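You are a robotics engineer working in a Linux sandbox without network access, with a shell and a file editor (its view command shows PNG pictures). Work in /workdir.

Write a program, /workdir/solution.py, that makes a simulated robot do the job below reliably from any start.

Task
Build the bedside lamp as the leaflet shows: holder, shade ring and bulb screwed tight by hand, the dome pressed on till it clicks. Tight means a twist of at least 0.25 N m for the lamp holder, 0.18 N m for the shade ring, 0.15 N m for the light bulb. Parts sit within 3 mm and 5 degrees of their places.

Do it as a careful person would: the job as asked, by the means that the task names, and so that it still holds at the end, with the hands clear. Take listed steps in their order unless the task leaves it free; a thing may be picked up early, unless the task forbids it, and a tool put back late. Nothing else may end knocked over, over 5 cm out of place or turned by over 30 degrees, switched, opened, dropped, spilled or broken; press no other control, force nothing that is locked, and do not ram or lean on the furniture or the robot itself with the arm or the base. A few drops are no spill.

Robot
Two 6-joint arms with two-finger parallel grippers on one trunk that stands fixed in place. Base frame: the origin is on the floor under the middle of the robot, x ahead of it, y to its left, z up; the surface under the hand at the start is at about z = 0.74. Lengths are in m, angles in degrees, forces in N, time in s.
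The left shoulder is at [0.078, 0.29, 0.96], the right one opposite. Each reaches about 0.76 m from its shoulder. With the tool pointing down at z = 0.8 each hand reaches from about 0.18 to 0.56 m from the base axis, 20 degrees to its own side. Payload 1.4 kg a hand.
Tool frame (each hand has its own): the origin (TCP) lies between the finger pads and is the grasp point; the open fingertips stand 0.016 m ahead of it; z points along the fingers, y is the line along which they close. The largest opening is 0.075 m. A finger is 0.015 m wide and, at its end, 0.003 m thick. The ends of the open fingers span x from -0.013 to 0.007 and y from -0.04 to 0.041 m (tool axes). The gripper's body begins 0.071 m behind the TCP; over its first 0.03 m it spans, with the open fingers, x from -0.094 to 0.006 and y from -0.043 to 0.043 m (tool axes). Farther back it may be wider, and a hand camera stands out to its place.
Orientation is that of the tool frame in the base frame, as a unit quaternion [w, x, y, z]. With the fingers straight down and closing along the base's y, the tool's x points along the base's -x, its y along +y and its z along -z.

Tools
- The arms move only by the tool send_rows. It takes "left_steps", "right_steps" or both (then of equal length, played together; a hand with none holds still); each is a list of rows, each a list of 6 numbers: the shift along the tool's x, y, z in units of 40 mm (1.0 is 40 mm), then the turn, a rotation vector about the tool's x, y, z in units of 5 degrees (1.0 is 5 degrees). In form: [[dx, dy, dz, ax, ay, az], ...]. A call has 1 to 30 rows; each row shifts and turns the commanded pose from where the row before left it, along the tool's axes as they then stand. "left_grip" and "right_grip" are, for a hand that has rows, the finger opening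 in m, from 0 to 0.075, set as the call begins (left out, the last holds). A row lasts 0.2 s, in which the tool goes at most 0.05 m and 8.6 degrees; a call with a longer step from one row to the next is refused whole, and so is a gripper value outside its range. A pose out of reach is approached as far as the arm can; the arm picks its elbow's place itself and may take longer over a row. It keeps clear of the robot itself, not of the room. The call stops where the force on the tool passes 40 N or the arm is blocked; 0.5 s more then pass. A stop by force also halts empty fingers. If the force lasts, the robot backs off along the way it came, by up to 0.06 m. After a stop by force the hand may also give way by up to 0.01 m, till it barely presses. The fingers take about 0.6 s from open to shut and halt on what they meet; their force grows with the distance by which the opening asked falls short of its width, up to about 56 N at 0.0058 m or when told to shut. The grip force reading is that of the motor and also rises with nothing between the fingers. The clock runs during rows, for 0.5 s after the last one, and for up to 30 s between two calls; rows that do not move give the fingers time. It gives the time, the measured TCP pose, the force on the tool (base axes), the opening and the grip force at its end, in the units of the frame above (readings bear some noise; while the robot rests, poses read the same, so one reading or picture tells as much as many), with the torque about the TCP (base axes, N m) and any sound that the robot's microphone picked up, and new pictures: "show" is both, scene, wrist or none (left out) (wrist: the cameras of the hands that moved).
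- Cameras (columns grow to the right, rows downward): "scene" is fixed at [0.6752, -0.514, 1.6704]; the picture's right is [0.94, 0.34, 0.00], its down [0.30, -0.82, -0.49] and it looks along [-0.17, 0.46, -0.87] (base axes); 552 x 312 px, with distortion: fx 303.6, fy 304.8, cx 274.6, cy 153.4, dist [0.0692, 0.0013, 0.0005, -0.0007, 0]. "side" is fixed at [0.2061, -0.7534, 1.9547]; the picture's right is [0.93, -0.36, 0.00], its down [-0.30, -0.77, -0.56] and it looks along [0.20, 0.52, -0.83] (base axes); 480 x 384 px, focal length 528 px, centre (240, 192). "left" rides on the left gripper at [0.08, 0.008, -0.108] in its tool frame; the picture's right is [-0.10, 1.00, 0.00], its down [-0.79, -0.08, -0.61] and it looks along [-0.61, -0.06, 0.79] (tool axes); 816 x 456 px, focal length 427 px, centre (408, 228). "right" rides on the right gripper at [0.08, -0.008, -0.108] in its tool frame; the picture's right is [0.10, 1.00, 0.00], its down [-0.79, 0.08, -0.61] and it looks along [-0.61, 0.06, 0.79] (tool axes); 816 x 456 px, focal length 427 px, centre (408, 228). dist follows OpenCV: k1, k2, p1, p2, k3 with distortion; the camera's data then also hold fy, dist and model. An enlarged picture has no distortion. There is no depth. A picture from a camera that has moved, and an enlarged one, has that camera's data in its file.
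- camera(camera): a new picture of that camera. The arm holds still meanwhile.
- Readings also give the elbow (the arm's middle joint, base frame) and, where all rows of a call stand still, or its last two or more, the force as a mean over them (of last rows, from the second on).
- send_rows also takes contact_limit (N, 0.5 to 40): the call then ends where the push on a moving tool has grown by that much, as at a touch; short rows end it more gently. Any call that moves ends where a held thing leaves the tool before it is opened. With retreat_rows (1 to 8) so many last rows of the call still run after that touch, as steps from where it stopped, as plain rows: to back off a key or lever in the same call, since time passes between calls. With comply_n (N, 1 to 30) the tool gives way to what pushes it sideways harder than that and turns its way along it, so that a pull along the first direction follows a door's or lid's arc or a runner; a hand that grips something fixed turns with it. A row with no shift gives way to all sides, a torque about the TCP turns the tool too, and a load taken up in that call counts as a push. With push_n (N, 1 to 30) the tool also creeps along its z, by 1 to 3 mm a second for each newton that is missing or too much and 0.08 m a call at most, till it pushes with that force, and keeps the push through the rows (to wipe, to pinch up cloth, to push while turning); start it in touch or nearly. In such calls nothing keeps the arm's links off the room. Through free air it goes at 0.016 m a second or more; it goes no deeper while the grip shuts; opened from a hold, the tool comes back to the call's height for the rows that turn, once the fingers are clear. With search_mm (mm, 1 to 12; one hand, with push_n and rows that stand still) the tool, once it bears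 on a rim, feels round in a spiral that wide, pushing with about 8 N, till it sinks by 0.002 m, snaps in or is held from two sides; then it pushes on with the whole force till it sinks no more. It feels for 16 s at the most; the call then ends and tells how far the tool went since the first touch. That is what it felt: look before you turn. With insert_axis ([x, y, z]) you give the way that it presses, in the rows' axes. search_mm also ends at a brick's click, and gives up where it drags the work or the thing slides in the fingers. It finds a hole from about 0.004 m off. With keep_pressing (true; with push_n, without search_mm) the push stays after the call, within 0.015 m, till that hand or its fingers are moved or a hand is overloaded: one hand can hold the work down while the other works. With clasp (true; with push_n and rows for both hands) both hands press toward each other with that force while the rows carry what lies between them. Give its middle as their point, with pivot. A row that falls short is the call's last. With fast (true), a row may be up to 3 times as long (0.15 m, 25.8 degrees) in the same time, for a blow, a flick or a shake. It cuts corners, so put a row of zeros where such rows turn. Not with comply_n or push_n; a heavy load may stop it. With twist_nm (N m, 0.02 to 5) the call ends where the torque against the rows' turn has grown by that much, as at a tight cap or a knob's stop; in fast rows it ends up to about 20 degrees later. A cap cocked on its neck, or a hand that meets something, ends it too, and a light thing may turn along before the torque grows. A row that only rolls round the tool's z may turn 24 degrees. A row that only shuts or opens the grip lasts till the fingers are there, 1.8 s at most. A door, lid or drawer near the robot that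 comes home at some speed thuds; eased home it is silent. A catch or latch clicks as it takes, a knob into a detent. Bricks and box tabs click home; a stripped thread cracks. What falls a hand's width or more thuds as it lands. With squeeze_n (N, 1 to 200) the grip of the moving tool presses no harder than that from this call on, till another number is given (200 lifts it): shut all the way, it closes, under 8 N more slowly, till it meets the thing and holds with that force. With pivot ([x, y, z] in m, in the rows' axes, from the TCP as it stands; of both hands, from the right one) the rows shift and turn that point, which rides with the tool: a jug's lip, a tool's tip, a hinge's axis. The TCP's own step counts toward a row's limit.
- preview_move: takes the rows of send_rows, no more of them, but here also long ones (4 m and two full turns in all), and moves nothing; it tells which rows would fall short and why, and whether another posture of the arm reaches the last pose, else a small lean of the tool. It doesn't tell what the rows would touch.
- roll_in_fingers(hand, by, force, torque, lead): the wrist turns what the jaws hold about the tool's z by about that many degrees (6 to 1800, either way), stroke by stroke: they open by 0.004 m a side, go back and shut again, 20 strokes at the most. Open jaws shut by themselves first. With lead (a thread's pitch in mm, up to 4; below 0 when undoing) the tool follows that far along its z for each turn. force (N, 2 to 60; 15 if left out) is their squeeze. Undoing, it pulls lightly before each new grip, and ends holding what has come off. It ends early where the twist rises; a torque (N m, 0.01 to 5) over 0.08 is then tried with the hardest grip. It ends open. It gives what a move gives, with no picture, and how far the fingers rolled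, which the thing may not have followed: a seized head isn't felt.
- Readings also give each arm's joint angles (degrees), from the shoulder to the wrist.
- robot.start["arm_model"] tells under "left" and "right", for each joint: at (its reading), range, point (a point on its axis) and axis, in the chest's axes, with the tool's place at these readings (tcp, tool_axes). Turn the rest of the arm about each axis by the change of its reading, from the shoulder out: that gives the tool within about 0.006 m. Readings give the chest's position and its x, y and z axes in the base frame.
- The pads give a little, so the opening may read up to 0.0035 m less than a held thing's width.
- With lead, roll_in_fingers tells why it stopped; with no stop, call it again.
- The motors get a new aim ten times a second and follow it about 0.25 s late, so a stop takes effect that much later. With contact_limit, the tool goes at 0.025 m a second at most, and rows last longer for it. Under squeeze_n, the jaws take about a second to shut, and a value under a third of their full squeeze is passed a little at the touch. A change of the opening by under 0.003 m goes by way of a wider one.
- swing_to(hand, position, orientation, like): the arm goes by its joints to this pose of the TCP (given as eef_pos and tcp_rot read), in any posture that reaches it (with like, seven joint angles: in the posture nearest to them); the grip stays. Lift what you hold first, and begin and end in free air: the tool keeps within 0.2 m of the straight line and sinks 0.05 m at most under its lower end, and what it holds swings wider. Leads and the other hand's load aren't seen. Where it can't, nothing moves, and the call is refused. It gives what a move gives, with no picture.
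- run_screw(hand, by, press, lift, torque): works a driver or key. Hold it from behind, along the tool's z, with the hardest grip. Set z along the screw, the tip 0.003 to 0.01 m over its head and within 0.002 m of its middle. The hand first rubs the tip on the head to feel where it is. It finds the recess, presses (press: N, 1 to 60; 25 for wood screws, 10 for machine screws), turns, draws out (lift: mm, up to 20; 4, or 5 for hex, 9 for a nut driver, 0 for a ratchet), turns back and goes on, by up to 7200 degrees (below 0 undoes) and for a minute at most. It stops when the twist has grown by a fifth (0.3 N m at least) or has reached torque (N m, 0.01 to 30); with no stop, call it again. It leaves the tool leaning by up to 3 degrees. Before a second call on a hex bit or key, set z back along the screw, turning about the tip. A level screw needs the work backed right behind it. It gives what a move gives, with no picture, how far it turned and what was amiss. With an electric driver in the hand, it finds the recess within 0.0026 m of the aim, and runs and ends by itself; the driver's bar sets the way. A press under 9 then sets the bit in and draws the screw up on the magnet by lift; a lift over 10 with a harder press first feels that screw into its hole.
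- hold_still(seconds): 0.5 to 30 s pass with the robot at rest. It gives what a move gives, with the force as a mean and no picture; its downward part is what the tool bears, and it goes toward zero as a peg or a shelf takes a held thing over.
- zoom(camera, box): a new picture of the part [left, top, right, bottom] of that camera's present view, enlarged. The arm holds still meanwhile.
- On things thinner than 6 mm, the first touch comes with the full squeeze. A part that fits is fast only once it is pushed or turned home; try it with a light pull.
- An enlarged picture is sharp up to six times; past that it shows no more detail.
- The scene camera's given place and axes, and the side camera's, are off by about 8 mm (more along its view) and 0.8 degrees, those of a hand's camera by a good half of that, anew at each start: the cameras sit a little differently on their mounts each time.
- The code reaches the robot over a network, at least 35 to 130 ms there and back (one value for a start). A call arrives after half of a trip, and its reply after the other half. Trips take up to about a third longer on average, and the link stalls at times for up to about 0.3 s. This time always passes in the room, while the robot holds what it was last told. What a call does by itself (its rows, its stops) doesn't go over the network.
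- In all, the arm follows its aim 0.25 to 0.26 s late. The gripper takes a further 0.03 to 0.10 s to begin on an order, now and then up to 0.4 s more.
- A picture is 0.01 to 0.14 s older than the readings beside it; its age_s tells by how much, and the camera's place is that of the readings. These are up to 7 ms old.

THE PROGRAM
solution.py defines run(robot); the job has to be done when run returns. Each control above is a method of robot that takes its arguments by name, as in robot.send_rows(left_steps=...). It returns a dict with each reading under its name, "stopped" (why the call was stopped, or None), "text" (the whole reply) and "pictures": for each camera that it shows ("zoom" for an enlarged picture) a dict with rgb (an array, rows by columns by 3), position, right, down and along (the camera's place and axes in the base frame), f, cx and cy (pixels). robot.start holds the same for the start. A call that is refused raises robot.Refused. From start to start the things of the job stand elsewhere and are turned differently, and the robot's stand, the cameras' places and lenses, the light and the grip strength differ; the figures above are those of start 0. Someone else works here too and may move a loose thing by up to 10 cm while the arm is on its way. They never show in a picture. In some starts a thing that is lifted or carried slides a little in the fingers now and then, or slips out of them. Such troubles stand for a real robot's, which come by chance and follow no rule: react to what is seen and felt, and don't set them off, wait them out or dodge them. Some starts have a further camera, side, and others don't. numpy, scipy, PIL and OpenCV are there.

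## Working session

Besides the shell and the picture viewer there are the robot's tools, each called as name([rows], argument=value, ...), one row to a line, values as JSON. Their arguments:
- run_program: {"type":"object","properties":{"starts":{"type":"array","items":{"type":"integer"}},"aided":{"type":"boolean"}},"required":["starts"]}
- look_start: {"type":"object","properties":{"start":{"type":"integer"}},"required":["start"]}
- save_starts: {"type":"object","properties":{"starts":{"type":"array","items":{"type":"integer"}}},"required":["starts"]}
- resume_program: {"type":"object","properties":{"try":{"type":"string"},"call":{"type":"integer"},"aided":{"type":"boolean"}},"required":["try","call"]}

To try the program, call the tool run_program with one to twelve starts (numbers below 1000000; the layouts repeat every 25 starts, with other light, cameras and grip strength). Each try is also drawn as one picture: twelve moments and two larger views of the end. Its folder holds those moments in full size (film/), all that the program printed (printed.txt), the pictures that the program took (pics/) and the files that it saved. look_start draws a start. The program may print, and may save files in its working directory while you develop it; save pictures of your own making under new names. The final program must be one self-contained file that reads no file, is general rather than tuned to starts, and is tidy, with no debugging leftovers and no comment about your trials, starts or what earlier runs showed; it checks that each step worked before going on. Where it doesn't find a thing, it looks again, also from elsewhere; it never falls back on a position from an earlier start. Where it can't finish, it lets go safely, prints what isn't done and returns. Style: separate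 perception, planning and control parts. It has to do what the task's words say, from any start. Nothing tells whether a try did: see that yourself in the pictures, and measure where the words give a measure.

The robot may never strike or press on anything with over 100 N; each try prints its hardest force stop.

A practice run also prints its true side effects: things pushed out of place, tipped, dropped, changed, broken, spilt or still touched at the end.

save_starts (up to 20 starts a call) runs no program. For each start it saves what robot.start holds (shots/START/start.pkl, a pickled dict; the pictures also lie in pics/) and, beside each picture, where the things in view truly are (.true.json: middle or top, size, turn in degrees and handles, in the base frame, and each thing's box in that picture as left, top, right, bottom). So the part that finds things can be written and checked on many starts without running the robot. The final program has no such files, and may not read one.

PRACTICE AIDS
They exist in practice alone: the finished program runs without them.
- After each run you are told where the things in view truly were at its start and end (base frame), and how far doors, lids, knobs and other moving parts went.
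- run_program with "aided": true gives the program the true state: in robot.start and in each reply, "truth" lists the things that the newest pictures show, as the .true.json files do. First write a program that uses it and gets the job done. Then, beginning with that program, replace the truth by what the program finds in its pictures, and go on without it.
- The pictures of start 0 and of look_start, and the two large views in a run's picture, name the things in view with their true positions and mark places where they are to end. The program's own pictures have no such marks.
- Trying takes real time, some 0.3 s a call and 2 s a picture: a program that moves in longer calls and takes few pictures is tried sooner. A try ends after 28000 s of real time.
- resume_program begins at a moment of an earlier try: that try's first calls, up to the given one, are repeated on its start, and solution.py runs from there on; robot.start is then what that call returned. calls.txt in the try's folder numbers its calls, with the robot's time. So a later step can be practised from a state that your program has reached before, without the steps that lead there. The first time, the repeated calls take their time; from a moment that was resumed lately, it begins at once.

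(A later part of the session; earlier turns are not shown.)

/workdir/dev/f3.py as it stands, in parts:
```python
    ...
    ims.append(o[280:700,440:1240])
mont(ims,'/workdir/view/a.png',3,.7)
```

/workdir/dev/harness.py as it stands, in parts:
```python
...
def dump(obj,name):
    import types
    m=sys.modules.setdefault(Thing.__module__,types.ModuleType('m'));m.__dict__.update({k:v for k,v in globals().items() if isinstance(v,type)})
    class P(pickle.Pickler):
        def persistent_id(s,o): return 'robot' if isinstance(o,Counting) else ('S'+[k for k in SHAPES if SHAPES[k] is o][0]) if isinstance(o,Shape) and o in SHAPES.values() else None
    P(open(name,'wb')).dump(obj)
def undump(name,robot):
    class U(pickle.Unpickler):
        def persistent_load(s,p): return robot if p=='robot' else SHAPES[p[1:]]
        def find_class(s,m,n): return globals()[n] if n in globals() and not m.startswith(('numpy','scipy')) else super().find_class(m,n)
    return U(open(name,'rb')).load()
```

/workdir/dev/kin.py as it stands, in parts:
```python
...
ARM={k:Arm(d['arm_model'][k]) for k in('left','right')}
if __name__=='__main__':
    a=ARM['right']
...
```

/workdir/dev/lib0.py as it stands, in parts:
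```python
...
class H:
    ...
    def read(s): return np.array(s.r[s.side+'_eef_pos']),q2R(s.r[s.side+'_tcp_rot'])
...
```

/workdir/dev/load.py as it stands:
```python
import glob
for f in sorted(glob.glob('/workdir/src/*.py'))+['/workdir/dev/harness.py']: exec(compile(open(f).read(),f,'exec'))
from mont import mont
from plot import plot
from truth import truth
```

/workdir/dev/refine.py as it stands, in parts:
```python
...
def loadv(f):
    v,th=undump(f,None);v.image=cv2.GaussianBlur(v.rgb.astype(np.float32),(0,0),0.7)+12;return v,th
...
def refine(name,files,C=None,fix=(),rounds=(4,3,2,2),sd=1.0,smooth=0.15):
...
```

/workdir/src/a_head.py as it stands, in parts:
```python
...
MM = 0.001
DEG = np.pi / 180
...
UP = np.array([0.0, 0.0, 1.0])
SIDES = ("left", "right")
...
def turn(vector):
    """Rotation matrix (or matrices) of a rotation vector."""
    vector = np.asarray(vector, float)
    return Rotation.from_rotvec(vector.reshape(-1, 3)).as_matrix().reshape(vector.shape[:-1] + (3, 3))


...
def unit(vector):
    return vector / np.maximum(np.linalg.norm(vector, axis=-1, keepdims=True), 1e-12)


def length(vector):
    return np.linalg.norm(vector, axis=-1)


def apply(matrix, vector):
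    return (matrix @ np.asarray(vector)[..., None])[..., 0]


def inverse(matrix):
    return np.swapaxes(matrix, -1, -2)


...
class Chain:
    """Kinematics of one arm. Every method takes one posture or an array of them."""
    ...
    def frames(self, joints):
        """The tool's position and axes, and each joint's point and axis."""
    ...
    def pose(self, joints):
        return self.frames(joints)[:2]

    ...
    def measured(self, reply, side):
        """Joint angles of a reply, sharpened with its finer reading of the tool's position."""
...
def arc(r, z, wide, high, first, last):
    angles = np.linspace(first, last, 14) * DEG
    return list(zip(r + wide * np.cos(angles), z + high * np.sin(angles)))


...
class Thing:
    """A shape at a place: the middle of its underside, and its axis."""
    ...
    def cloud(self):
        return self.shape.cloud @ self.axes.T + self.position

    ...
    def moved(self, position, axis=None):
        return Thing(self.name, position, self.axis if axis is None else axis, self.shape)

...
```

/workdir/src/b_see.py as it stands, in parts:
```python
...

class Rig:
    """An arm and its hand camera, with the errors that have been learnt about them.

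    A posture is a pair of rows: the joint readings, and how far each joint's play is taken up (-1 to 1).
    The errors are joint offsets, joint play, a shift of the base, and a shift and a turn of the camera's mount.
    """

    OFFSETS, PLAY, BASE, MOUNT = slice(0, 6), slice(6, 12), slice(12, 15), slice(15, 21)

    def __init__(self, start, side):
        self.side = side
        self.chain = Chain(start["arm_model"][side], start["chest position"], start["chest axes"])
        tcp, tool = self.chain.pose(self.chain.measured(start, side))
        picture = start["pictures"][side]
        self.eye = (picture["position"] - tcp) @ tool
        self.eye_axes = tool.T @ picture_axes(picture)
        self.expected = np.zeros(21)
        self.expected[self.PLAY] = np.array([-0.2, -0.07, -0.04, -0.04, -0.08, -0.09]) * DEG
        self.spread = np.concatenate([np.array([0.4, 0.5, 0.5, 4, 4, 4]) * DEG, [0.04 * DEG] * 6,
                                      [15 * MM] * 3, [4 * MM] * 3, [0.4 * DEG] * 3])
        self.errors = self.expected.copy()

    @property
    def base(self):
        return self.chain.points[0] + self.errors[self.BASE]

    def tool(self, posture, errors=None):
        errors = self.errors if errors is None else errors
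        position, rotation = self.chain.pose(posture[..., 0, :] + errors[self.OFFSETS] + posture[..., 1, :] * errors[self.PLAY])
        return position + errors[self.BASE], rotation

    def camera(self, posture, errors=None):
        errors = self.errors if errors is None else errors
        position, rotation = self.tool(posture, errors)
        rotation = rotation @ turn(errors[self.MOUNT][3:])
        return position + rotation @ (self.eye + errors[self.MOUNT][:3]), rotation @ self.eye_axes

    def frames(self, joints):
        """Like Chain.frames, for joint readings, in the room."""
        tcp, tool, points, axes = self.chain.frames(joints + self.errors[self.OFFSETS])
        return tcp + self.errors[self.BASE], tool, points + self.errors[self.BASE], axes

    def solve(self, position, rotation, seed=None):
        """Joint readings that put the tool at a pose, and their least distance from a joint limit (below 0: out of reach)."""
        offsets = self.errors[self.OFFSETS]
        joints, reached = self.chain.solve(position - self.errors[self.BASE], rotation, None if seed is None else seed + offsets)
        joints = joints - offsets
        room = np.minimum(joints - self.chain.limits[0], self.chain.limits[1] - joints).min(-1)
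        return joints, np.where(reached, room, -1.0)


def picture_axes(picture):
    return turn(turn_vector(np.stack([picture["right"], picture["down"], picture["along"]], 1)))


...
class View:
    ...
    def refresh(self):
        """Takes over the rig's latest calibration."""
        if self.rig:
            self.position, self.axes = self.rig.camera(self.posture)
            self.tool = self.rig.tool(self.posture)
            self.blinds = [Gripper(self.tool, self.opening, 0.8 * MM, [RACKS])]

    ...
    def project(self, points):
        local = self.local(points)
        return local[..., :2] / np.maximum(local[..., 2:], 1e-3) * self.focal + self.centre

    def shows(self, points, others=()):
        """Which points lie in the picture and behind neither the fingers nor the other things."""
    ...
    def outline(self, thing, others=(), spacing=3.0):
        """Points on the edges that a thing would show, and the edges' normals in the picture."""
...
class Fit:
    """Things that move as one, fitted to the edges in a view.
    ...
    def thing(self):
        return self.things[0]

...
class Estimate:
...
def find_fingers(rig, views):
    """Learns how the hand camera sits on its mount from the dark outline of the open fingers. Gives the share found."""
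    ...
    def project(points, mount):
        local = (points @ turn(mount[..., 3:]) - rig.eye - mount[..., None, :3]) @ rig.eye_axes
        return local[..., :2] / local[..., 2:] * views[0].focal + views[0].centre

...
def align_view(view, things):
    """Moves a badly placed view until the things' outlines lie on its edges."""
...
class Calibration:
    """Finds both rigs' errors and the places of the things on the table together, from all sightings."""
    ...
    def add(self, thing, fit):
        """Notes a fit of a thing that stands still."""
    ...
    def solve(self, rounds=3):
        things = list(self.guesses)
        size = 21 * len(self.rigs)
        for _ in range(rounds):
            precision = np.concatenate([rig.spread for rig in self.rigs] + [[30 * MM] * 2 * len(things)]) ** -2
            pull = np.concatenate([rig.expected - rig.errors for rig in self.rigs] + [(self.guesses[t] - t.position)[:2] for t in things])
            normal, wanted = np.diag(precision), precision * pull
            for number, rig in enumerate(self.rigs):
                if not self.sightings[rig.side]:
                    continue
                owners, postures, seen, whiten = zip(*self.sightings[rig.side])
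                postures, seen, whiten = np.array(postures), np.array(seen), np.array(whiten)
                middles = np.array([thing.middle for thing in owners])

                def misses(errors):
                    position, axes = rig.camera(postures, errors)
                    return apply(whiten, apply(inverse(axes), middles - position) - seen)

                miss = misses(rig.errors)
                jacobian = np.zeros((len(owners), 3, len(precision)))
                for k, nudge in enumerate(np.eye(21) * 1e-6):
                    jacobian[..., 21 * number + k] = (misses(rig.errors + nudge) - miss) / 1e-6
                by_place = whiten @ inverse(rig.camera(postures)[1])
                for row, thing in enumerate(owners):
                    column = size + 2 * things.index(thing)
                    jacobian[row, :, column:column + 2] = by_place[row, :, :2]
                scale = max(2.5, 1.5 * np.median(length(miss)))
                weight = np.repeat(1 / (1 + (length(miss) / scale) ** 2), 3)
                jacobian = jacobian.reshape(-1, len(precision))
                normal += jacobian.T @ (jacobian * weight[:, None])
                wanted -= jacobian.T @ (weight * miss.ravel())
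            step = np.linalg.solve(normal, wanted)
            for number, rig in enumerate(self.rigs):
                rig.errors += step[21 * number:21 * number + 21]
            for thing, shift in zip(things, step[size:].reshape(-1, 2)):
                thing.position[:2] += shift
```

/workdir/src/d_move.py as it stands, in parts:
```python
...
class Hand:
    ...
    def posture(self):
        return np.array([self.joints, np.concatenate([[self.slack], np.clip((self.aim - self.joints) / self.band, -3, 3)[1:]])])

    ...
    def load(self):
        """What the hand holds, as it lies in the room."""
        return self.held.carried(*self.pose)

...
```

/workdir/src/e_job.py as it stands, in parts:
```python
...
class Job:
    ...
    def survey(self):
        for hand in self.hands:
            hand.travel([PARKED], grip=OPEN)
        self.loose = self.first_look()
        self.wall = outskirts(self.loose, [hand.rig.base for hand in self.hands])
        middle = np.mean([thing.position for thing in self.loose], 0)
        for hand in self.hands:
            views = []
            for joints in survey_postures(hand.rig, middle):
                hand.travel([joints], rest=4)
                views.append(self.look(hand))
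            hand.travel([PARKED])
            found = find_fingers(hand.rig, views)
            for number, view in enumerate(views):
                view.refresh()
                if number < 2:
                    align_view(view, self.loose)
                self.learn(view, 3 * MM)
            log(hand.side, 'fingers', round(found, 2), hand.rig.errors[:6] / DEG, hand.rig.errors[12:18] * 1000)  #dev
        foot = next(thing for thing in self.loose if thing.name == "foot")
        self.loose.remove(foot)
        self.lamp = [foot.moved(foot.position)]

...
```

```bash
cd /workdir && cat > dev/cal2.py <<'E'
exec(open('/workdir/dev/refine.py').read())
from scipy.optimize import least_squares
out=undump('dev/cal.pkl',None)
def lever(rig,q):
    tcp,tool,P,A=rig.chain.frames(q)
    # masses: upper arm, forearm, wrist, hand
    C=[(P[...,1,:]+P[...,2,:])/2,(P[...,2,:]+P[...,3,:])/2,P[...,4,:],(P[...,5,:]+tcp)/2];m=[1.0,1.0,0.7,0.7];first=[1,2,3,5]
    g=np.zeros(q.shape)
    for c,mm,f in zip(C,m,first):
        t=(np.cross(c[...,None,:]-P,[0,0,-9.81*mm])*A).sum(-1);t[...,f+1:]=0;g+=t
    return g
def run(model,verbose=False):
    tot=[];ps=[]
    for key,(rig,S) in out.items():
        S=[s for s in S if s[1] not in ('bulb','stand','ring','shade','dome')]
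        mid=np.array([s[2] for s in S]);post=np.array([s[3] for s in S]);seen=np.array([s[4] for s in S])
        post[:,1]=np.clip(post[:,1],-1.5,1.5)
        dist=length(seen);ray=unit(seen);rad=np.array([s[6] for s in S])
        depth=dist*(0.006+0.3*dist/427/rad)
        cov=np.array([s[5] for s in S])+np.eye(3)*((.4*MM)**2+(.0015*dist)**2)[:,None,None]+ray[:,:,None]*ray[:,None]*(depth**2)[:,None,None]
        W=inverse(np.linalg.cholesky(np.linalg.inv(cov)));g=lever(rig,post[:,0])
        extra=np.zeros(24)+1e-7
        if 'g' in model: extra[1:6]=np.array([.1,.1,.5,1,1])*DEG
        if 's' in model: extra[6:12]=0.01
        if 't' in model: extra[12:15]=.5*DEG
        if 'f' in model: extra[15]=.01
        if 'c' in model: extra[18:24]=.5*DEG
        sp=np.concatenate([rig.spread,extra]);ex=np.concatenate([rig.expected,np.zeros(24)])
        def res(z,raw=False):
            x=ex+z*sp;p=post.copy();p[:,0]+=g*x[21:27]+(post[:,0]-post[:,0].mean(0))*x[27:33]+np.cos(post[:,0]-post[:,0].mean(0))*x[39:45]-x[39:45]
            pos,ax=rig.camera(p,x[:21]);m=(mid-rig.base)@turn(x[33:36]).T+rig.base
            l=apply(inverse(ax),m-pos)*[1,1,1+x[36]];e=l-seen
            if raw: return e,apply(W,e)
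            r=apply(W,e);r=r/np.sqrt(np.sqrt(1+(r**2).sum(1,keepdims=True)/9))
            return np.concatenate([r.ravel(),z])
        z=least_squares(res,np.concatenate([(rig.errors-rig.expected)/rig.spread,np.zeros(24)]),method='lm').x
        e,r=res(z,True);x=ex+z*sp
        lat=length(e-ray*(e*ray).sum(1,keepdims=True))
        tot.append([np.median(length(r)),np.median(lat/dist)/DEG,np.median(lat[dist<.3])*1000,np.percentile(lat[dist<.3],90)*1000]);ps.append(x)
        if verbose: print(key,x[:6]/DEG,np.round(x[6:12]/DEG*100),x[12:15]*1000,'g',x[22:27]/DEG*100,'s',x[27:33]*1000,x[33:36]/DEG,x[36]*1000,x[39:45]/DEG)
    print(model,np.round(np.mean(tot,0),2).tolist())
for m in sys.argv[1:]: run(m.strip('+'),m.endswith('+'))
E
OMP_NUM_THREADS=1 python dev/cal2.py n g+ s t f c gstf+
```

```text
n [1.54, 0.17, 0.94, 1.95]
('start12', 'left') [-0.4  0.1 -0.3  5.5 -0.9  1.5] [-19. -12.  -3. -10.  -7.  -7.] [26.1  3.1 -2.4] g [  2.9  14.4  37.9 100.9   6.6] s [ 0. -0. -0.  0. -0. -0.] [-0.  0. -0.] -1.5081609491647235e-08 [-0.  0. -0. -0.  0. -0.]
('start12', 'right') [ 0.1 -0.6 -0.1  2.9  0.5 -0.9] [-21. -12.  -0.  -5. -11.  -4.] [10.1  0.9 -4.4] g [ 6.  -6.5 55.6 48.3 16.4] s [-0. -0. -0. -0. -0. -0.] [ 0.  0. -0.] 1.2156986425525497e-09 [ 0. -0. -0.  0. -0. -0.]
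('start18', 'left') [-1.1 -0.8 -0.1  3.5 -3.2  0.8] [-21.  -8.  -1.  -8.  -7. -10.] [13.5  4.  -4.3] g [  6.7  -0.4  36.1  60.  -47.3] s [-0. -0. -0.  0.  0.  0.] [-0.  0. -0.] 2.417917601977759e-09 [-0. -0. -0. -0. -0.  0.]
('start18', 'right') [-0.5 -0.7  0.4 -1.1 -1.4 -0.5] [-20.  -5.  -1.  -6.  -7.  -8.] [-1.3 -1.4  1.3] g [ 5.7  3.2 36.2 67.2 -4.2] s [-0.  0. -0.  0.  0.  0.] [ 0.  0. -0.] 1.3344221206193422e-08 [-0. -0. -0.  0.  0.  0.]
('start24', 'left') [ 0.3 -0.6  0.1 -0.7  0.9  1.9] [-17.  -8.  -6.  -8.  -8.  -3.] [1.5 1.7 2.4] g [  4.5  11.4  32.4  32.6 -13.1] s [-0. -0. -0.  0. -0.  0.] [-0.  0.  0.] 1.2017625806883728e-08 [-0.  0.  0.  0.  0. -0.]
('start24', 'right') [ 0.5 -0.9  0.4  4.7  1.7  0.7] [-16. -11.   0.  -8.  -8. -10.] [24.7  1.  -2.2] g [ 6.6 11.7 23.3 36.  56. ] s [ 0. -0. -0.  0.  0. -0.] [ 0.  0. -0.] 1.7411037842863363e-08 [ 0. -0.  0.  0. -0. -0.]
('start3', 'left') [-0.3 -0.4  0.1  3.4 -1.3  2.2] [-20.  -9.  -1.  -5.  -5.  -9.] [18.8  3.2  0.4] g [ 6.  12.  26.8 55.5  4.9] s [ 0. -0. -0.  0. -0. -0.] [-0.  0.  0.] -4.460953861226399e-09 [-0. -0. -0.  0.  0.  0.]
('start3', 'right') [ 0.4 -0.6  0.6 -1.9  2.2 -1.4] [-16.  -9.  -4.  -5.  -9.  -7.] [-2.2  4.4  3.3] g [ 5.7  4.1 27.  17.4  0. ] s [-0.  0. -0.  0. -0.  0.] [0. 0. 0.] 1.0070253926727878e-08 [-0. -0.  0.  0.  0. -0.]
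('start5', 'left') [ 0.7 -1.3  0.8 -1.5  2.7  2.2] [-18.  -7.  -5.  -4.  -9.  -4.] [ 0.1 -1.7  2.1] g [  7.2   9.5  35.2  41.4 -14.9] s [ 0. -0. -0. -0. -0.  0.] [-0.  0.  0.] 1.5130628708501124e-08 [-0.  0.  0.  0.  0. -0.]
('start5', 'right') [ 0.6 -1.6  0.4  3.3  1.9  1.8] [-17.  -6.  -2.  -8. -12.  -7.] [20.1  0.4 -2.4] g [ 8.7 22.4 19.4 36.1 19.8] s [-0.  0. -0. -0.  0. -0.] [ 0.  0. -0.] 6.920411692249325e-09 [ 0. -0.  0.  0.  0. -0.]
('start7', 'left') [-0.3  0.2  0.   1.8 -1.4  3.5] [-19. -12.  -1.  -3.  -7.  -8.] [9.4 5.3 1.6] g [ 5.2 -6.  66.7 28.1 -9.9] s [ 0.  0.  0.  0. -0.  0.] [-0.  0.  0.] 7.65170795183786e-09 [-0. -0. -0.  0. -0. -0.]
('start7', 'right') [-0.2 -0.6  0.1 -3.1  0.2  1.5] [-16.  -7.  -2.  -4. -12.  -3.] [-11.1   0.2   1.9] g [ 6.4 -1.2 38.1 13.7 -2.6] s [-0.  0.  0.  0. -0. -0.] [ 0.  0. -0.] 8.83882790247793e-09 [-0. -0. -0. -0. -0.  0.]
g [1.24, 0.14, 0.81, 1.75]
s [1.25, 0.14, 0.74, 1.68]
t [1.18, 0.13, 0.7, 1.31]
f [1.5, 0.17, 0.92, 2.03]
c [1.38, 0.15, 0.85, 1.77]
('start12', 'left') [-0.2  0.2  0.3  5.4 -1.   1.6] [-18. -14.  -3.  -4.  -5.  -6.] [24.8  1.8 -2.3] g [  1.8   0.3  68.4   2.2 -13.9] s [ -2.2  -1.4  -2.3   1.7 -12.2  -1.7] [-0.7  0.4 -0.3] -1.9964736143230633 [-0.  0. -0.  0.  0.  0.]
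('start12', 'right') [ 0.   0.3  0.3  2.5  0.6 -0.9] [-20. -10.   0.  -4.  -9.  -3.] [ 9.8  0.8 -5.1] g [-3.7 -9.1 89.4  5.8 11.5] s [-1.   9.6 -2.2  3.1 -7.9 -1.2] [-0.2  0.4 -0. ] -0.803116460763127 [ 0. -0. -0.  0. -0. -0.]
('start18', 'left') [-0.5  1.7  0.3  2.8 -3.2  0.8] [-17.  -8.  -1.  -7.  -3. -11.] [11.9  3.2 -4.2] g [-10.2  -7.9  85.5 -58.5  -0.3] s [ -4.   11.9  -4.5   3.8 -14.    0.1] [ 0.1  1.  -0.8] 0.34856295805619936 [-0. -0. -0.  0.  0.  0.]
('start18', 'right') [-0.2  0.1  0.  -1.1 -1.3 -0.5] [-19.  -4.  -1.  -5.  -6.  -8.] [-3.5 -0.5  0.8] g [  4.8   3.9  35.1 -24.1  -5.3] s [ 0.5 -1.4  0.6  0.6 -8.5  0.8] [0.1 0.6 0.3] 2.1697531524611535 [-0. -0. -0.  0. -0. -0.]
('start24', 'left') [ 0.1  0.5  0.1 -0.6  0.7  2. ] [-17.  -7.  -4.  -6.  -9.  -8.] [-0.8  0.4 -0.1] g [  5.9   2.2  45.1 -36.7  -8.6] s [ 1.  -0.2  1.5  2.2 -9.3  1.5] [-0.   1.3  0.1] 1.1076128522449542 [-0. -0.  0.  0. -0. -0.]
('start24', 'right') [ 0.2 -0.   0.7  4.4  2.1  0.6] [-18. -12.  -0.  -7.  -4. -10.] [22.7  1.  -4.3] g [   5.2    4.    67.5 -138.7   -7.4] s [  2.    1.8   0.4   3.7 -21.6   0.4] [-0.2  1.  -0.3] -1.9318667755047991 [ 0.  0. -0. -0.  0. -0.]
('start3', 'left') [-0.2  0.4  0.2  3.4 -1.2  2.2] [-19. -11.  -1.  -4.  -6.  -9.] [17.   2.4 -1.6] g [  3.5   7.8  38.7 -31.5 -13.6] s [  2.9   1.   -1.4  -0.9 -12.6  -0. ] [ 0.   1.  -0.2] -1.3098189364669723 [ 0. -0.  0.  0.  0.  0.]
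('start3', 'right') [ 0.1  0.2  0.6 -1.7  2.2 -1.4] [-17.  -8.  -3.  -6. -10.  -8.] [-4.8  4.5  0.3] g [ 4.  -2.6 37.1  2.8 -1.8] s [ 1.3 -1.1 -1.5 -1.9 -4.5  1.4] [-0.1  0.9 -0.2] 0.9647690209844817 [ 0.  0.  0. -0.  0.  0.]
('start5', 'left') [ 0.3  0.4  0.4 -1.2  2.7  2.3] [-18.  -7.  -2.  -3.  -8.  -8.] [-2.7 -2.4 -0.1] g [  3.3   3.3  28.2 -27.6  -9.2] s [  2.3   2.2  -1.6  -3.2 -11.2   1.3] [0.1 1.3 0.4] 0.6396431869821849 [-0. -0. -0.  0.  0.  0.]
('start5', 'right') [0.2 0.7 0.7 3.1 1.9 1.8] [-17.  -9.  -1.  -7.  -8.  -6.] [17.1  0.9 -3.7] g [-3.2  3.4 59.9 -4.6  8.2] s [ -0.6   6.   -3.    2.8 -10.   -1. ] [ 0.1  1.2 -0.4] 0.4957068834858379 [ 0.  0. -0. -0.  0.  0.]
('start7', 'left') [-0.2  0.2  0.4  1.5 -1.5  3.5] [-19. -11.  -1.  -5.  -7. -10.] [9.1 3.  1.4] g [ 3.3 -5.5 85.   0.2 -6.1] s [ 0.9  5.8  2.   6.1 -6.7  0.8] [-0.3  0.3 -0.3] 0.18605476933332443 [-0. -0.  0. -0. -0. -0.]
('start7', 'right') [-0.1 -0.1 -0.1 -3.   0.2  1.5] [-17.  -7.  -2.  -4. -10.  -6.] [-11.3   0.    0.9] g [  5.3   2.7  46.7 -54.   -6.4] s [  1.8   5.7   4.2   3.1 -10.4   0.7] [-0.3  0.4  0.1] -0.7451290361880074 [ 0.  0.  0.  0.  0. -0.]
gstf [0.82, 0.08, 0.47, 1.05]
```

```bash
cd /workdir && python - <<'E'
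s=open('dev/cal2.py').read()
a=s.index("    # masses");b=s.index("def run")
s=s[:a]+"    return (np.cross(((P[...,5,:]+tcp)/2)[...,None,:]-P,-UP)*A).sum(-1)*10\n"+s[b:]
s=s.replace("if 'g' in model: extra[1:6]=np.array([.1,.1,.5,1,1])*DEG","if 'g' in model: extra[1:5]=np.array([.2,.1,.4,.4])*DEG")
s=s.replace("extra[12:15]=.5*DEG","extra[12:14]=1*DEG").replace("    print(model,","    ps=np.array(ps);print('mean',np.round(ps.mean(0)/DEG,2)[[*range(12),*range(22,26),33,34]].tolist(),'\\nsd',np.round(ps.std(0)/DEG,2)[[*range(12),*range(22,26),33,34]].tolist(),ps[:,12:15].mean(0)*1000,ps[:,12:15].std(0)*1000)\n    print(model,")
open('dev/cal2.py','w').write(s)
E
OMP_NUM_THREADS=1 python dev/cal2.py gt+ gts
```

```text
('start12', 'left') [-0.5  0.2  0.1  5.8 -1.1  1.6] [-20. -14.  -3.  -4.  -7.  -9.] [24.7  1.5 -3. ] g [ 6.9  6.  32.  66.5 -0. ] s [-0.  0. -0.  0. -0. -0.] [-0.6  0.5 -0. ] -6.601525921253295e-09 [-0. -0. -0. -0.  0.  0.]
('start12', 'right') [ 0.1 -0.1 -0.3  2.9  0.5 -0.9] [-21. -11.   0.  -4. -10.  -4.] [ 8.5  0.8 -5.1] g [ 13.2 -11.3  56.2  41.9   0. ] s [-0.  0. -0.  0. -0. -0.] [-0.2  0.5  0. ] -5.12979864095419e-09 [ 0.  0. -0. -0. -0. -0.]
('start18', 'left') [-1.2  1.2 -0.6  3.5 -3.2  0.8] [-20. -10.  -1.  -5.  -4. -14.] [10.4  3.8 -5.6] g [11.  -4.5 36.8 68.  -0. ] s [-0.  0. -0.  0. -0.  0.] [ 0.3  1.5 -0. ] -1.8387506909802579e-09 [-0. -0. -0.  0. -0. -0.]
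('start18', 'right') [-0.5  0.1  0.1 -1.1 -1.3 -0.5] [-19.  -4.  -1.  -5.  -7.  -8.] [-3.7 -0.8  0.4] g [ 9.2  5.8 25.3 47.4 -0. ] s [ 0. -0. -0.  0. -0. -0.] [0.  0.7 0. ] 9.921217142227886e-09 [ 0.  0. -0.  0.  0. -0.]
('start24', 'left') [ 0.2  0.6  0.  -0.5  0.7  2. ] [-17.  -7.  -4.  -5. -10.  -7.] [-1.3  0.7 -0.4] g [10.7  3.6 25.4 34.8  0. ] s [ 0. -0.  0. -0. -0.  0.] [0.  1.3 0. ] 1.2492084602608588e-08 [-0.  0.  0.  0. -0. -0.]
('start24', 'right') [ 0.5 -0.   0.4  4.8  1.8  0.7] [-17. -12.  -1.  -8.  -6. -12.] [21.7  1.  -5.5] g [15.   5.9 30.9 42.4  0. ] s [ 0.  0. -0. -0. -0. -0.] [-0.1  1.1 -0. ] -3.618457068059746e-09 [ 0.  0.  0.  0.  0. -0.]
('start3', 'left') [-0.4  0.7 -0.2  3.6 -1.3  2.2] [-20. -12.  -2.  -4.  -6.  -9.] [15.4  2.9 -1.5] g [ 9.7 13.2 20.4 63.   0. ] s [ 0.  0. -0. -0. -0. -0.] [ 0.  1. -0.] -9.259232022691912e-09 [ 0.  0. -0.  0. -0.  0.]
('start3', 'right') [ 0.4  0.3  0.5 -1.7  2.1 -1.4] [-16.  -9.  -4.  -6. -10.  -8.] [-5.4  4.1  0.4] g [10.6 -3.2 36.7 30.4  0. ] s [0. 0. 0. 0. 0. 0.] [-0.2  0.9  0. ] 2.272754918784422e-09 [ 0.  0. -0. -0. -0. -0.]
('start5', 'left') [ 0.7  0.5  0.4 -1.3  2.7  2.3] [-18.  -7.  -2.  -3.  -8.  -8.] [-3.9 -1.8  0.7] g [13.5 -1.9 31.1 54.3  0. ] s [ 0. -0.  0.  0. -0. -0.] [ 0.2  1.3 -0. ] 3.8152765688857785e-09 [-0.  0. -0.  0.  0.  0.]
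('start5', 'right') [0.6 0.6 0.3 3.6 1.9 1.8] [-18. -10.   0.  -6.  -8.  -6.] [15.8  0.4 -4.8] g [ 9.4  4.4 21.7 57.   0. ] s [-0. -0. -0.  0. -0. -0.] [-0.   1.5 -0. ] 5.060884076954109e-09 [ 0. -0. -0.  0. -0.  0.]
('start7', 'left') [-0.5  0.2  0.1  2.  -1.5  3.5] [-19. -10.  -0.  -5.  -7.  -9.] [8.2 3.5 0.3] g [ 16.1 -10.7  51.7  40.2   0. ] s [ 0.  0. -0. -0. -0.  0.] [-0.2  0.5 -0. ] 2.9346923977228738e-09 [-0. -0. -0. -0.  0.  0.]
('start7', 'right') [-0.2 -0.2  0.  -3.1  0.2  1.5] [-16.  -6.  -2.  -4. -11.  -5.] [-11.9  -0.1   1.1] g [15.6 -1.4 27.7 22.1  0. ] s [ 0. -0.  0.  0.  0. -0.] [-0.2  0.4 -0. ] 4.2788012395941905e-09 [ 0. -0. -0.  0.  0.  0.]
mean [-0.08, 0.34, 0.06, 1.55, 0.12, 1.14, -0.18, -0.09, -0.02, -0.05, -0.08, -0.08, 0.12, 0.0, 0.33, 0.47, -0.08, 0.94] 
sd [0.55, 0.37, 0.3, 2.8, 1.74, 1.4, 0.02, 0.03, 0.01, 0.01, 0.02, 0.03, 0.03, 0.07, 0.11, 0.14, 0.23, 0.4] [ 6.5  1.3 -1.9] [11.2  1.8  2.6]
gt [0.93, 0.1, 0.56, 1.15]
mean [-0.08, 0.42, 0.27, 1.48, 0.17, 1.13, -0.18, -0.09, -0.02, -0.05, -0.07, -0.08, 0.04, 0.01, 0.47, -0.11, -0.12, 0.86] 
sd [0.55, 0.45, 0.31, 2.64, 1.76, 1.4, 0.01, 0.03, 0.01, 0.01, 0.02, 0.02, 0.1, 0.05, 0.19, 0.18, 0.23, 0.38] [ 7.3  1.2 -1.7] [11.4  1.8  2.3]
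gts [0.84, 0.08, 0.48, 1.06]
```

```bash
cd /workdir && python - <<'E'
p='src/b_see.py';s=open(p).read()
a=s.index('class Rig:');b=s.index('def picture_axes')
s=s[:a]+'''class Rig:
    """An arm and its hand camera, with the errors that have been learnt about them.

    A posture is a pair of rows: the joint readings, and how far each joint's play is taken up (-1 to 1).
    The errors are the joints' offsets, play and flex under gravity, and a shift and a turn each of the base and the camera's mount.
    """

    OFFSETS, PLAY, FLEX, BASE, MOUNT = (slice(first, first + 6) for first in range(0, 30, 6))

    def __init__(self, start, side):
        self.side = side
        self.chain = Chain(start["arm_model"][side], start["chest position"], start["chest axes"])
        tcp, tool = self.chain.pose(self.chain.measured(start, side))
        picture = start["pictures"][side]
        self.eye = (picture["position"] - tcp) @ tool
        self.eye_axes = tool.T @ picture_axes(picture)
        units = np.array([DEG] * 18 + [MM] * 3 + [DEG] * 3 + [MM] * 3 + [DEG] * 3)
        self.expected = units * np.ravel([(0, 0.3, 0, 0, 0, 0), (-0.18, -0.09, -0.02, -0.05, -0.08, -0.08), (0, 1.2, 0.2, 3.3, 4.7, 0),
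                                          (0, 0, -2, 0, -0.9, 0), (0, 0, 0, 0, 0, 0)])
        self.spread = units * np.ravel([(0.5, 0.4, 0.4, 4, 4, 4), (0.02,) * 6, (0.01, 0.3, 0.5, 1, 1.3, 0.01),
                                        (15, 8, 5, 0.25, 0.4, 0.01), (4, 4, 4, 0.4, 0.4, 0.4)])
        self.errors = self.expected.copy()

    @property
    def base(self):
        return self.chain.points[0] + self.errors[self.BASE][:3]

    def bend(self, links, errors):
        """How far the hand's weight bends each joint."""
        tcp, _, points, axes = self.chain.frames(links)
        return (np.cross(UP, (points[..., 5:, :] + tcp[..., None, :]) / 2 - points) * axes).sum(-1) * errors[self.FLEX]

    def frames(self, joints, errors=None):
        """Like Chain.frames, for joint readings, in the room."""
        errors = self.errors if errors is None else errors
        links, lean = joints + errors[self.OFFSETS], turn(errors[self.BASE][3:])
        tcp, tool, points, axes = self.chain.frames(links + self.bend(links, errors))
        shift = self.chain.points[0] + errors[self.BASE][:3] - lean @ self.chain.points[0]
        return tcp @ lean.T + shift, lean @ tool, points @ lean.T + shift, axes @ lean.T

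    def tool(self, posture, errors=None):
        errors = self.errors if errors is None else errors
        return self.frames(posture[..., 0, :] + posture[..., 1, :] * errors[self.PLAY], errors)[:2]

    def camera(self, posture, errors=None):
        errors = self.errors if errors is None else errors
        position, rotation = self.tool(posture, errors)
        rotation = rotation @ turn(errors[self.MOUNT][3:])
        return position + rotation @ (self.eye + errors[self.MOUNT][:3]), rotation @ self.eye_axes

    def solve(self, position, rotation, seed=None):
        """Joint readings that put the tool at a pose, and their least distance from a joint limit (below 0: out of reach)."""
        offsets, lean = self.errors[self.OFFSETS], turn(self.errors[self.BASE][3:])
        links, reached = self.chain.solve((position - self.base) @ lean + self.chain.points[0], lean.T @ rotation, None if seed is None else seed + offsets)
        joints = links - self.bend(links, self.errors) - offsets
        room = np.minimum(joints - self.chain.limits[0], self.chain.limits[1] - joints).min(-1)
        return joints, np.where(reached, room, -1.0)


'''+s[b:]
s=s.replace('''        size = 21 * len(self.rigs)
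''','''        count = len(self.rigs[0].errors)
        size = count * len(self.rigs)
''').replace("np.eye(21) * 1e-6","np.eye(count) * 1e-6").replace("jacobian[..., 21 * number + k]","jacobian[..., count * number + k]").replace("step[21 * number:21 * number + 21]","step[count * number:count * (number + 1)]")
open(p,'w').write(s)
p='src/e_job.py';s=open(p).read()
s=s.replace("hand.rig.errors[12:18] * 1000","hand.rig.errors[18:21] * 1000, hand.rig.errors[21:24] / DEG")
open(p,'w').write(s)
E
cat > dev/cal3.py <<'E'
# re-calibrate the saved views with the present Rig, and keep those that show a named thing near
exec(open('/workdir/dev/refine.py').read())
os.makedirs('dev/cv',exist_ok=True)
for d in sorted(glob.glob('runs/036_start*')):
    st=pickle.load(open(f'shots/{d.split("start")[1]}/start.pkl','rb'))
    files=sorted(glob.glob(d+'/v*_cal.pkl'))
    class Old: pass
    Rig_=Rig;V=[]
    for f in files:
        v,T=undump(f,None);V.append(v)
    rigs={s:Rig(st,s) for s in SIDES};cal=Calibration(list(rigs.values()));things=[t.moved(t.position) for t in T]
    for side in SIDES:
        vs=[v for v in V if v.rig.side==side];rig=rigs[side]
        for v in vs: v.image=cv2.GaussianBlur(v.rgb.astype(np.float32),(0,0),0.7)+12;v.rig=rig;v.posture[1]=v.posture[1].clip(-1.5,1.5)
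        find_fingers(rig,vs[:6])
        for k,v in enumerate(vs):
            v.refresh()
            if k<2: align_view(v,things)
            ds=[]
            for t in things:
                f=Fit(v,[t],3*MM,[o for o in things if o is not t])
                if f.count>25 and f.support>.55:
                    cal.add(t,f)
                    if k>=6 and length(t.middle-v.position)<.3: ds.append(length(f.thing.position-t.position))
            if k<6 or k==len(vs)-1: cal.solve(4)
            vs[k].ds=ds
        ds=np.concatenate([v.ds for v in vs]);print(d,side,'after survey: median %.1f 90%% %.1f mm'%(np.median(ds)*1000,np.percentile(ds,90)*1000),flush=True)
    for k,v in enumerate(V):
        v.refresh();v.image=None;dump((v,things),f'dev/cv/{d[9:]}_{k:02d}.pkl')
E
OMP_NUM_THREADS=1 python dev/cal3.py
```

```text
runs/036_start12 left after survey: median 4.8 90% 6.3 mm
runs/036_start12 right after survey: median 2.0 90% 3.2 mm
runs/036_start18 left after survey: median 3.7 90% 5.9 mm
runs/036_start18 right after survey: median 1.5 90% 2.9 mm
runs/036_start24 left after survey: median 4.0 90% 5.5 mm
runs/036_start24 right after survey: median 2.9 90% 4.2 mm
runs/036_start3 left after survey: median 2.6 90% 4.1 mm
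runs/036_start3 right after survey: median 2.0 90% 3.4 mm
runs/036_start5 left after survey: median 2.4 90% 4.7 mm
runs/036_start5 right after survey: median 2.3 90% 3.6 mm
runs/036_start7 left after survey: median 2.4 90% 4.1 mm
runs/036_start7 right after survey: median 2.0 90% 3.2 mm
```

```bash
cd /workdir && cat > dev/sh1.py <<'E'
exec(open('/workdir/dev/refine.py').read())
def near(name,n,lim=.3):
    L=[]
    for f in sorted(glob.glob('dev/cv/*.pkl')):
        v,T=undump(f,None);t=[t for t in T if t.name==name][0]
        if v.shows(t.cloud[::9],[o for o in T if o is not t]).mean()>.93 and length(t.middle-v.position)<lim: L.append((length(t.middle-v.position),f))
    return [f for _,f in sorted(L)[:n]]
def crop(f,name,size=300,S=None):
    v,T=loadv(f);t=[t for t in T if t.name==name][0];o=[o for o in T if o is not t]
    if S: t=Thing(name,t.position,shape=S)
    fit=Fit(v,[t],2*MM,o);t=fit.thing
    u=v.project(t.cloud);c=(u.min(0)+u.max(0))/2;h=np.ptp(u,axis=0).max()*.58;k=size/(2*h)
    im=cv2.warpAffine((255*(v.rgb/255)**.7).astype(np.uint8),np.array([[k,0,size/2-k*c[0]],[0,k,size/2-k*c[1]]]),(size,size),flags=cv2.INTER_CUBIC)
    for p in (v.project(v.outline(t,o,spacing=9/k)[0])-c)*k+size/2: cv2.circle(im,tuple(p.round().astype(int)),1,(255,0,0),-1)
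    im=im[::-1,::-1].copy();cv2.putText(im,'%.2f'%fit.support,(3,14),0,.5,(255,255,0));return im
if __name__=='__main__':
    rows=[np.hstack([crop(f,n) for f in near(n,15,.4)[::3]]) for n in ('shade','ring','bulb','dome')]
    cv2.imwrite('view/a.png',np.vstack(rows)[...,::-1])
E
rm -f view/a.png; OMP_NUM_THREADS=1 python dev/sh1.py
```

```text
(no output)
```

View /workdir/view/a.png

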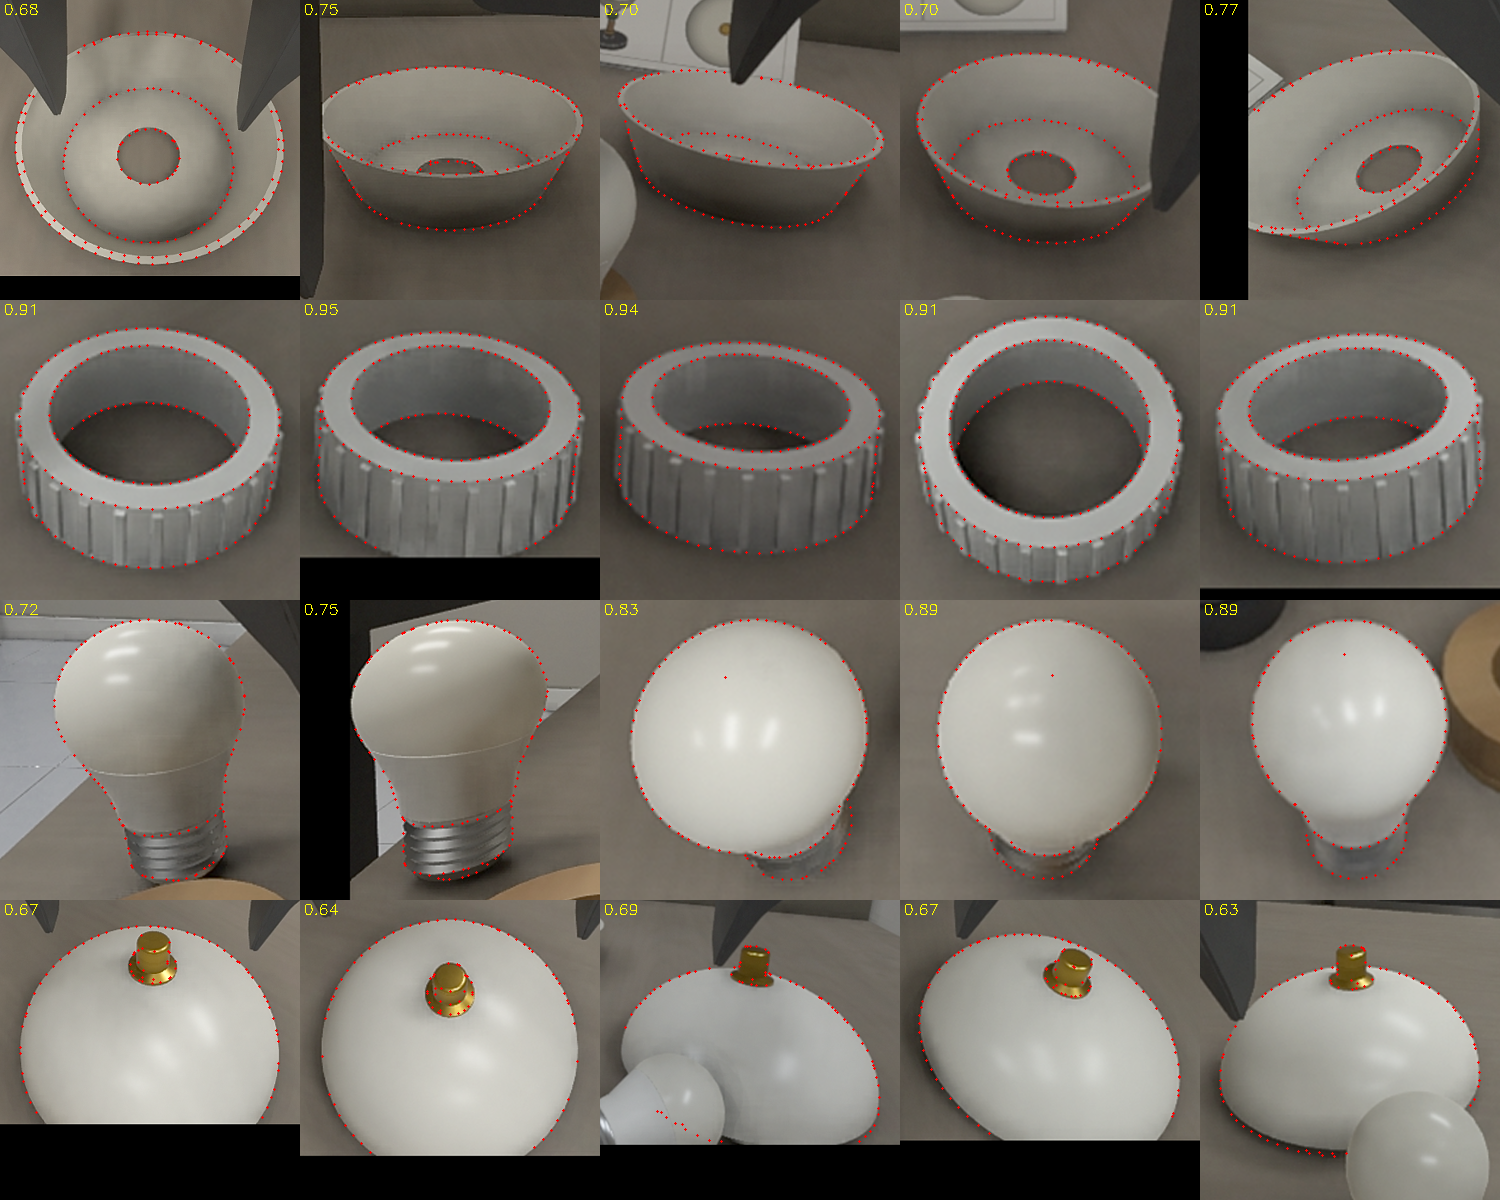

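```bash
cd /workdir && cat > dev/sh2.py <<'E'
__name__='x';exec(open('/workdir/dev/sh1.py').read())
CORN['dome']=np.array([(0,0),(66,0),(66,5)]+arc(0,5,70,54.6,0,81)+[(11,59.8),(7.1,62.8),(7.1,74.5),(6,75.5),(0,75.5)])
CORN['bulb']=np.array([(0,0),(6,0),(10,3),(13,6.4),(13,20.5),(13.6,21.5),(14,27),(15.5,32.2),(18,38)]+arc(0,53.7,22.5,22.5,-27,90))
CORN['shade']=np.array([(19.4,0),(54,0),(59.3,13),(64.7,26),(70,39.5),(67.5,39.5),(52,2),(19.4,2)])
for n,fix in (('shade',[(0,1),(1,1)]),('ring',[(0,1),(1,1)]),('bulb',[(0,1),(1,1)]),('dome',[(0,1),(1,1)]),('stand',[(0,1),(1,1)])):
    refine(n,near(n,30,.42),fix=fix)
E
OMP_NUM_THREADS=1 python dev/sh2.py
```

```text
shade 19 support 0.739
shade 19 support 0.780
shade 19 support 0.780
shade 19 support 0.779
  (19.4, 0.0) -> (19.98, 0.00)  info 8 4
  (54.0, 0.0) -> (53.95, 0.00)  info 46 51
  (59.3, 13.0) -> (59.68, 12.84)  info 17 3
  (64.7, 26.0) -> (64.81, 25.96)  info 43 7
  (70.0, 39.5) -> (70.15, 39.04)  info 144 127
  (67.5, 39.5) -> (67.06, 39.27)  info 141 93
  (52.0, 2.0) -> (52.17, 1.75)  info 52 31
  (19.4, 2.0) -> (19.40, 1.81)  info 97 40
ring 30 support 0.923
ring 30 support 0.921
ring 30 support 0.920
ring 30 support 0.919
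  (19.0, 0.0) -> (19.18, -0.00)  info 140 78
  (24.7, 0.0) -> (24.60, 0.00)  info 200 94
  (24.7, 16.0) -> (24.65, 16.03)  info 493 280
  (19.0, 16.0) -> (19.09, 15.98)  info 698 280
bulb 30 support 0.899
bulb 30 support 0.907
bulb 30 support 0.918
bulb 30 support 0.908
  (0.0, 0.0) -> (-0.00, 0.00)  info 0 0
  (6.0, 0.0) -> (6.01, -0.00)  info 2 5
  (10.0, 3.0) -> (9.87, 3.00)  info 1 1
  (13.0, 6.4) -> (12.82, 6.20)  info 85 21
  (13.0, 20.5) -> (12.87, 20.52)  info 78 27
  (13.6, 21.5) -> (13.51, 21.56)  info 43 5
  (14.0, 27.0) -> (14.17, 26.97)  info 22 1
  (15.5, 32.2) -> (15.56, 32.18)  info 21 2
  (18.0, 38.0) -> (17.85, 38.07)  info 28 4
  (20.0, 43.5) -> (20.01, 43.51)  info 24 4
  (21.4, 46.7) -> (21.38, 46.77)  info 48 5
  (22.2, 50.2) -> (22.21, 50.20)  info 60 2
  (22.5, 53.7) -> (22.50, 53.70)  info 74 0
  (22.2, 57.2) -> (22.20, 57.20)  info 66 2
  (21.4, 60.7) -> (21.38, 60.65)  info 44 5
  (20.0, 63.9) -> (20.04, 63.90)  info 52 13
  (18.2, 66.9) -> (18.24, 66.95)  info 38 19
  (15.9, 69.6) -> (15.93, 69.64)  info 18 17
  (13.2, 71.9) -> (13.26, 71.97)  info 12 22
  (10.2, 73.7) -> (10.24, 73.81)  info 3 11
  (7.0, 75.1) -> (6.99, 75.20)  info 1 10
  (3.5, 75.9) -> (3.54, 76.00)  info 0 5
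  (0.0, 76.2) -> (0.00, 76.24)  info 0 0
dome 18 support 0.740
dome 18 support 0.751
dome 18 support 0.775
dome 18 support 0.783
  (0.0, 0.0) -> (-0.00, 0.00)  info 0 0
  (66.0, 0.0) -> (65.65, 0.00)  info 10 8
  (66.0, 5.0) -> (65.82, 5.05)  info 0 0
  (70.0, 5.0) -> (69.87, 5.14)  info 50 12
  (69.6, 10.9) -> (69.74, 11.05)  info 38 1
  (68.4, 16.8) -> (68.63, 16.90)  info 46 3
  (66.3, 22.5) -> (66.63, 22.62)  info 41 8
  (63.5, 28.0) -> (63.77, 28.13)  info 34 13
  (59.9, 33.2) -> (60.10, 33.38)  info 25 15
  (55.6, 38.2) -> (55.70, 38.25)  info 17 17
  (50.7, 42.7) -> (50.66, 42.67)  info 11 17
  (45.1, 46.7) -> (45.10, 46.65)  info 4 11
  (39.1, 50.3) -> (38.96, 50.07)  info 2 9
  (32.5, 53.3) -> (32.41, 53.06)  info 1 7
  (25.6, 55.8) -> (25.51, 55.48)  info 0 4
  (18.4, 57.7) -> (18.34, 57.49)  info 0 1
  (11.0, 58.9) -> (11.61, 58.68)  info 63 25
  (11.0, 59.8) -> (11.52, 59.47)  info 35 13
  (7.1, 62.8) -> (7.63, 62.99)  info 43 10
  (7.1, 74.5) -> (7.24, 74.47)  info 86 31
  (6.0, 75.5) -> (6.25, 75.16)  info 20 17
  (0.0, 75.5) -> (0.00, 75.47)  info 0 0
stand 25 support 0.952
stand 25 support 0.954
stand 25 support 0.955
stand 25 support 0.956
  (0.0, 0.0) -> (0.00, -0.00)  info 0 0
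  (27.0, 0.0) -> (26.79, -0.00)  info 114 53
  (27.0, 23.0) -> (26.95, 23.19)  info 243 145
  (13.7, 23.0) -> (13.58, 23.24)  info 366 131
  (13.7, 5.0) -> (13.78, 5.06)  info 42 16
  (0.0, 5.0) -> (0.00, 4.99)  info 0 0
```

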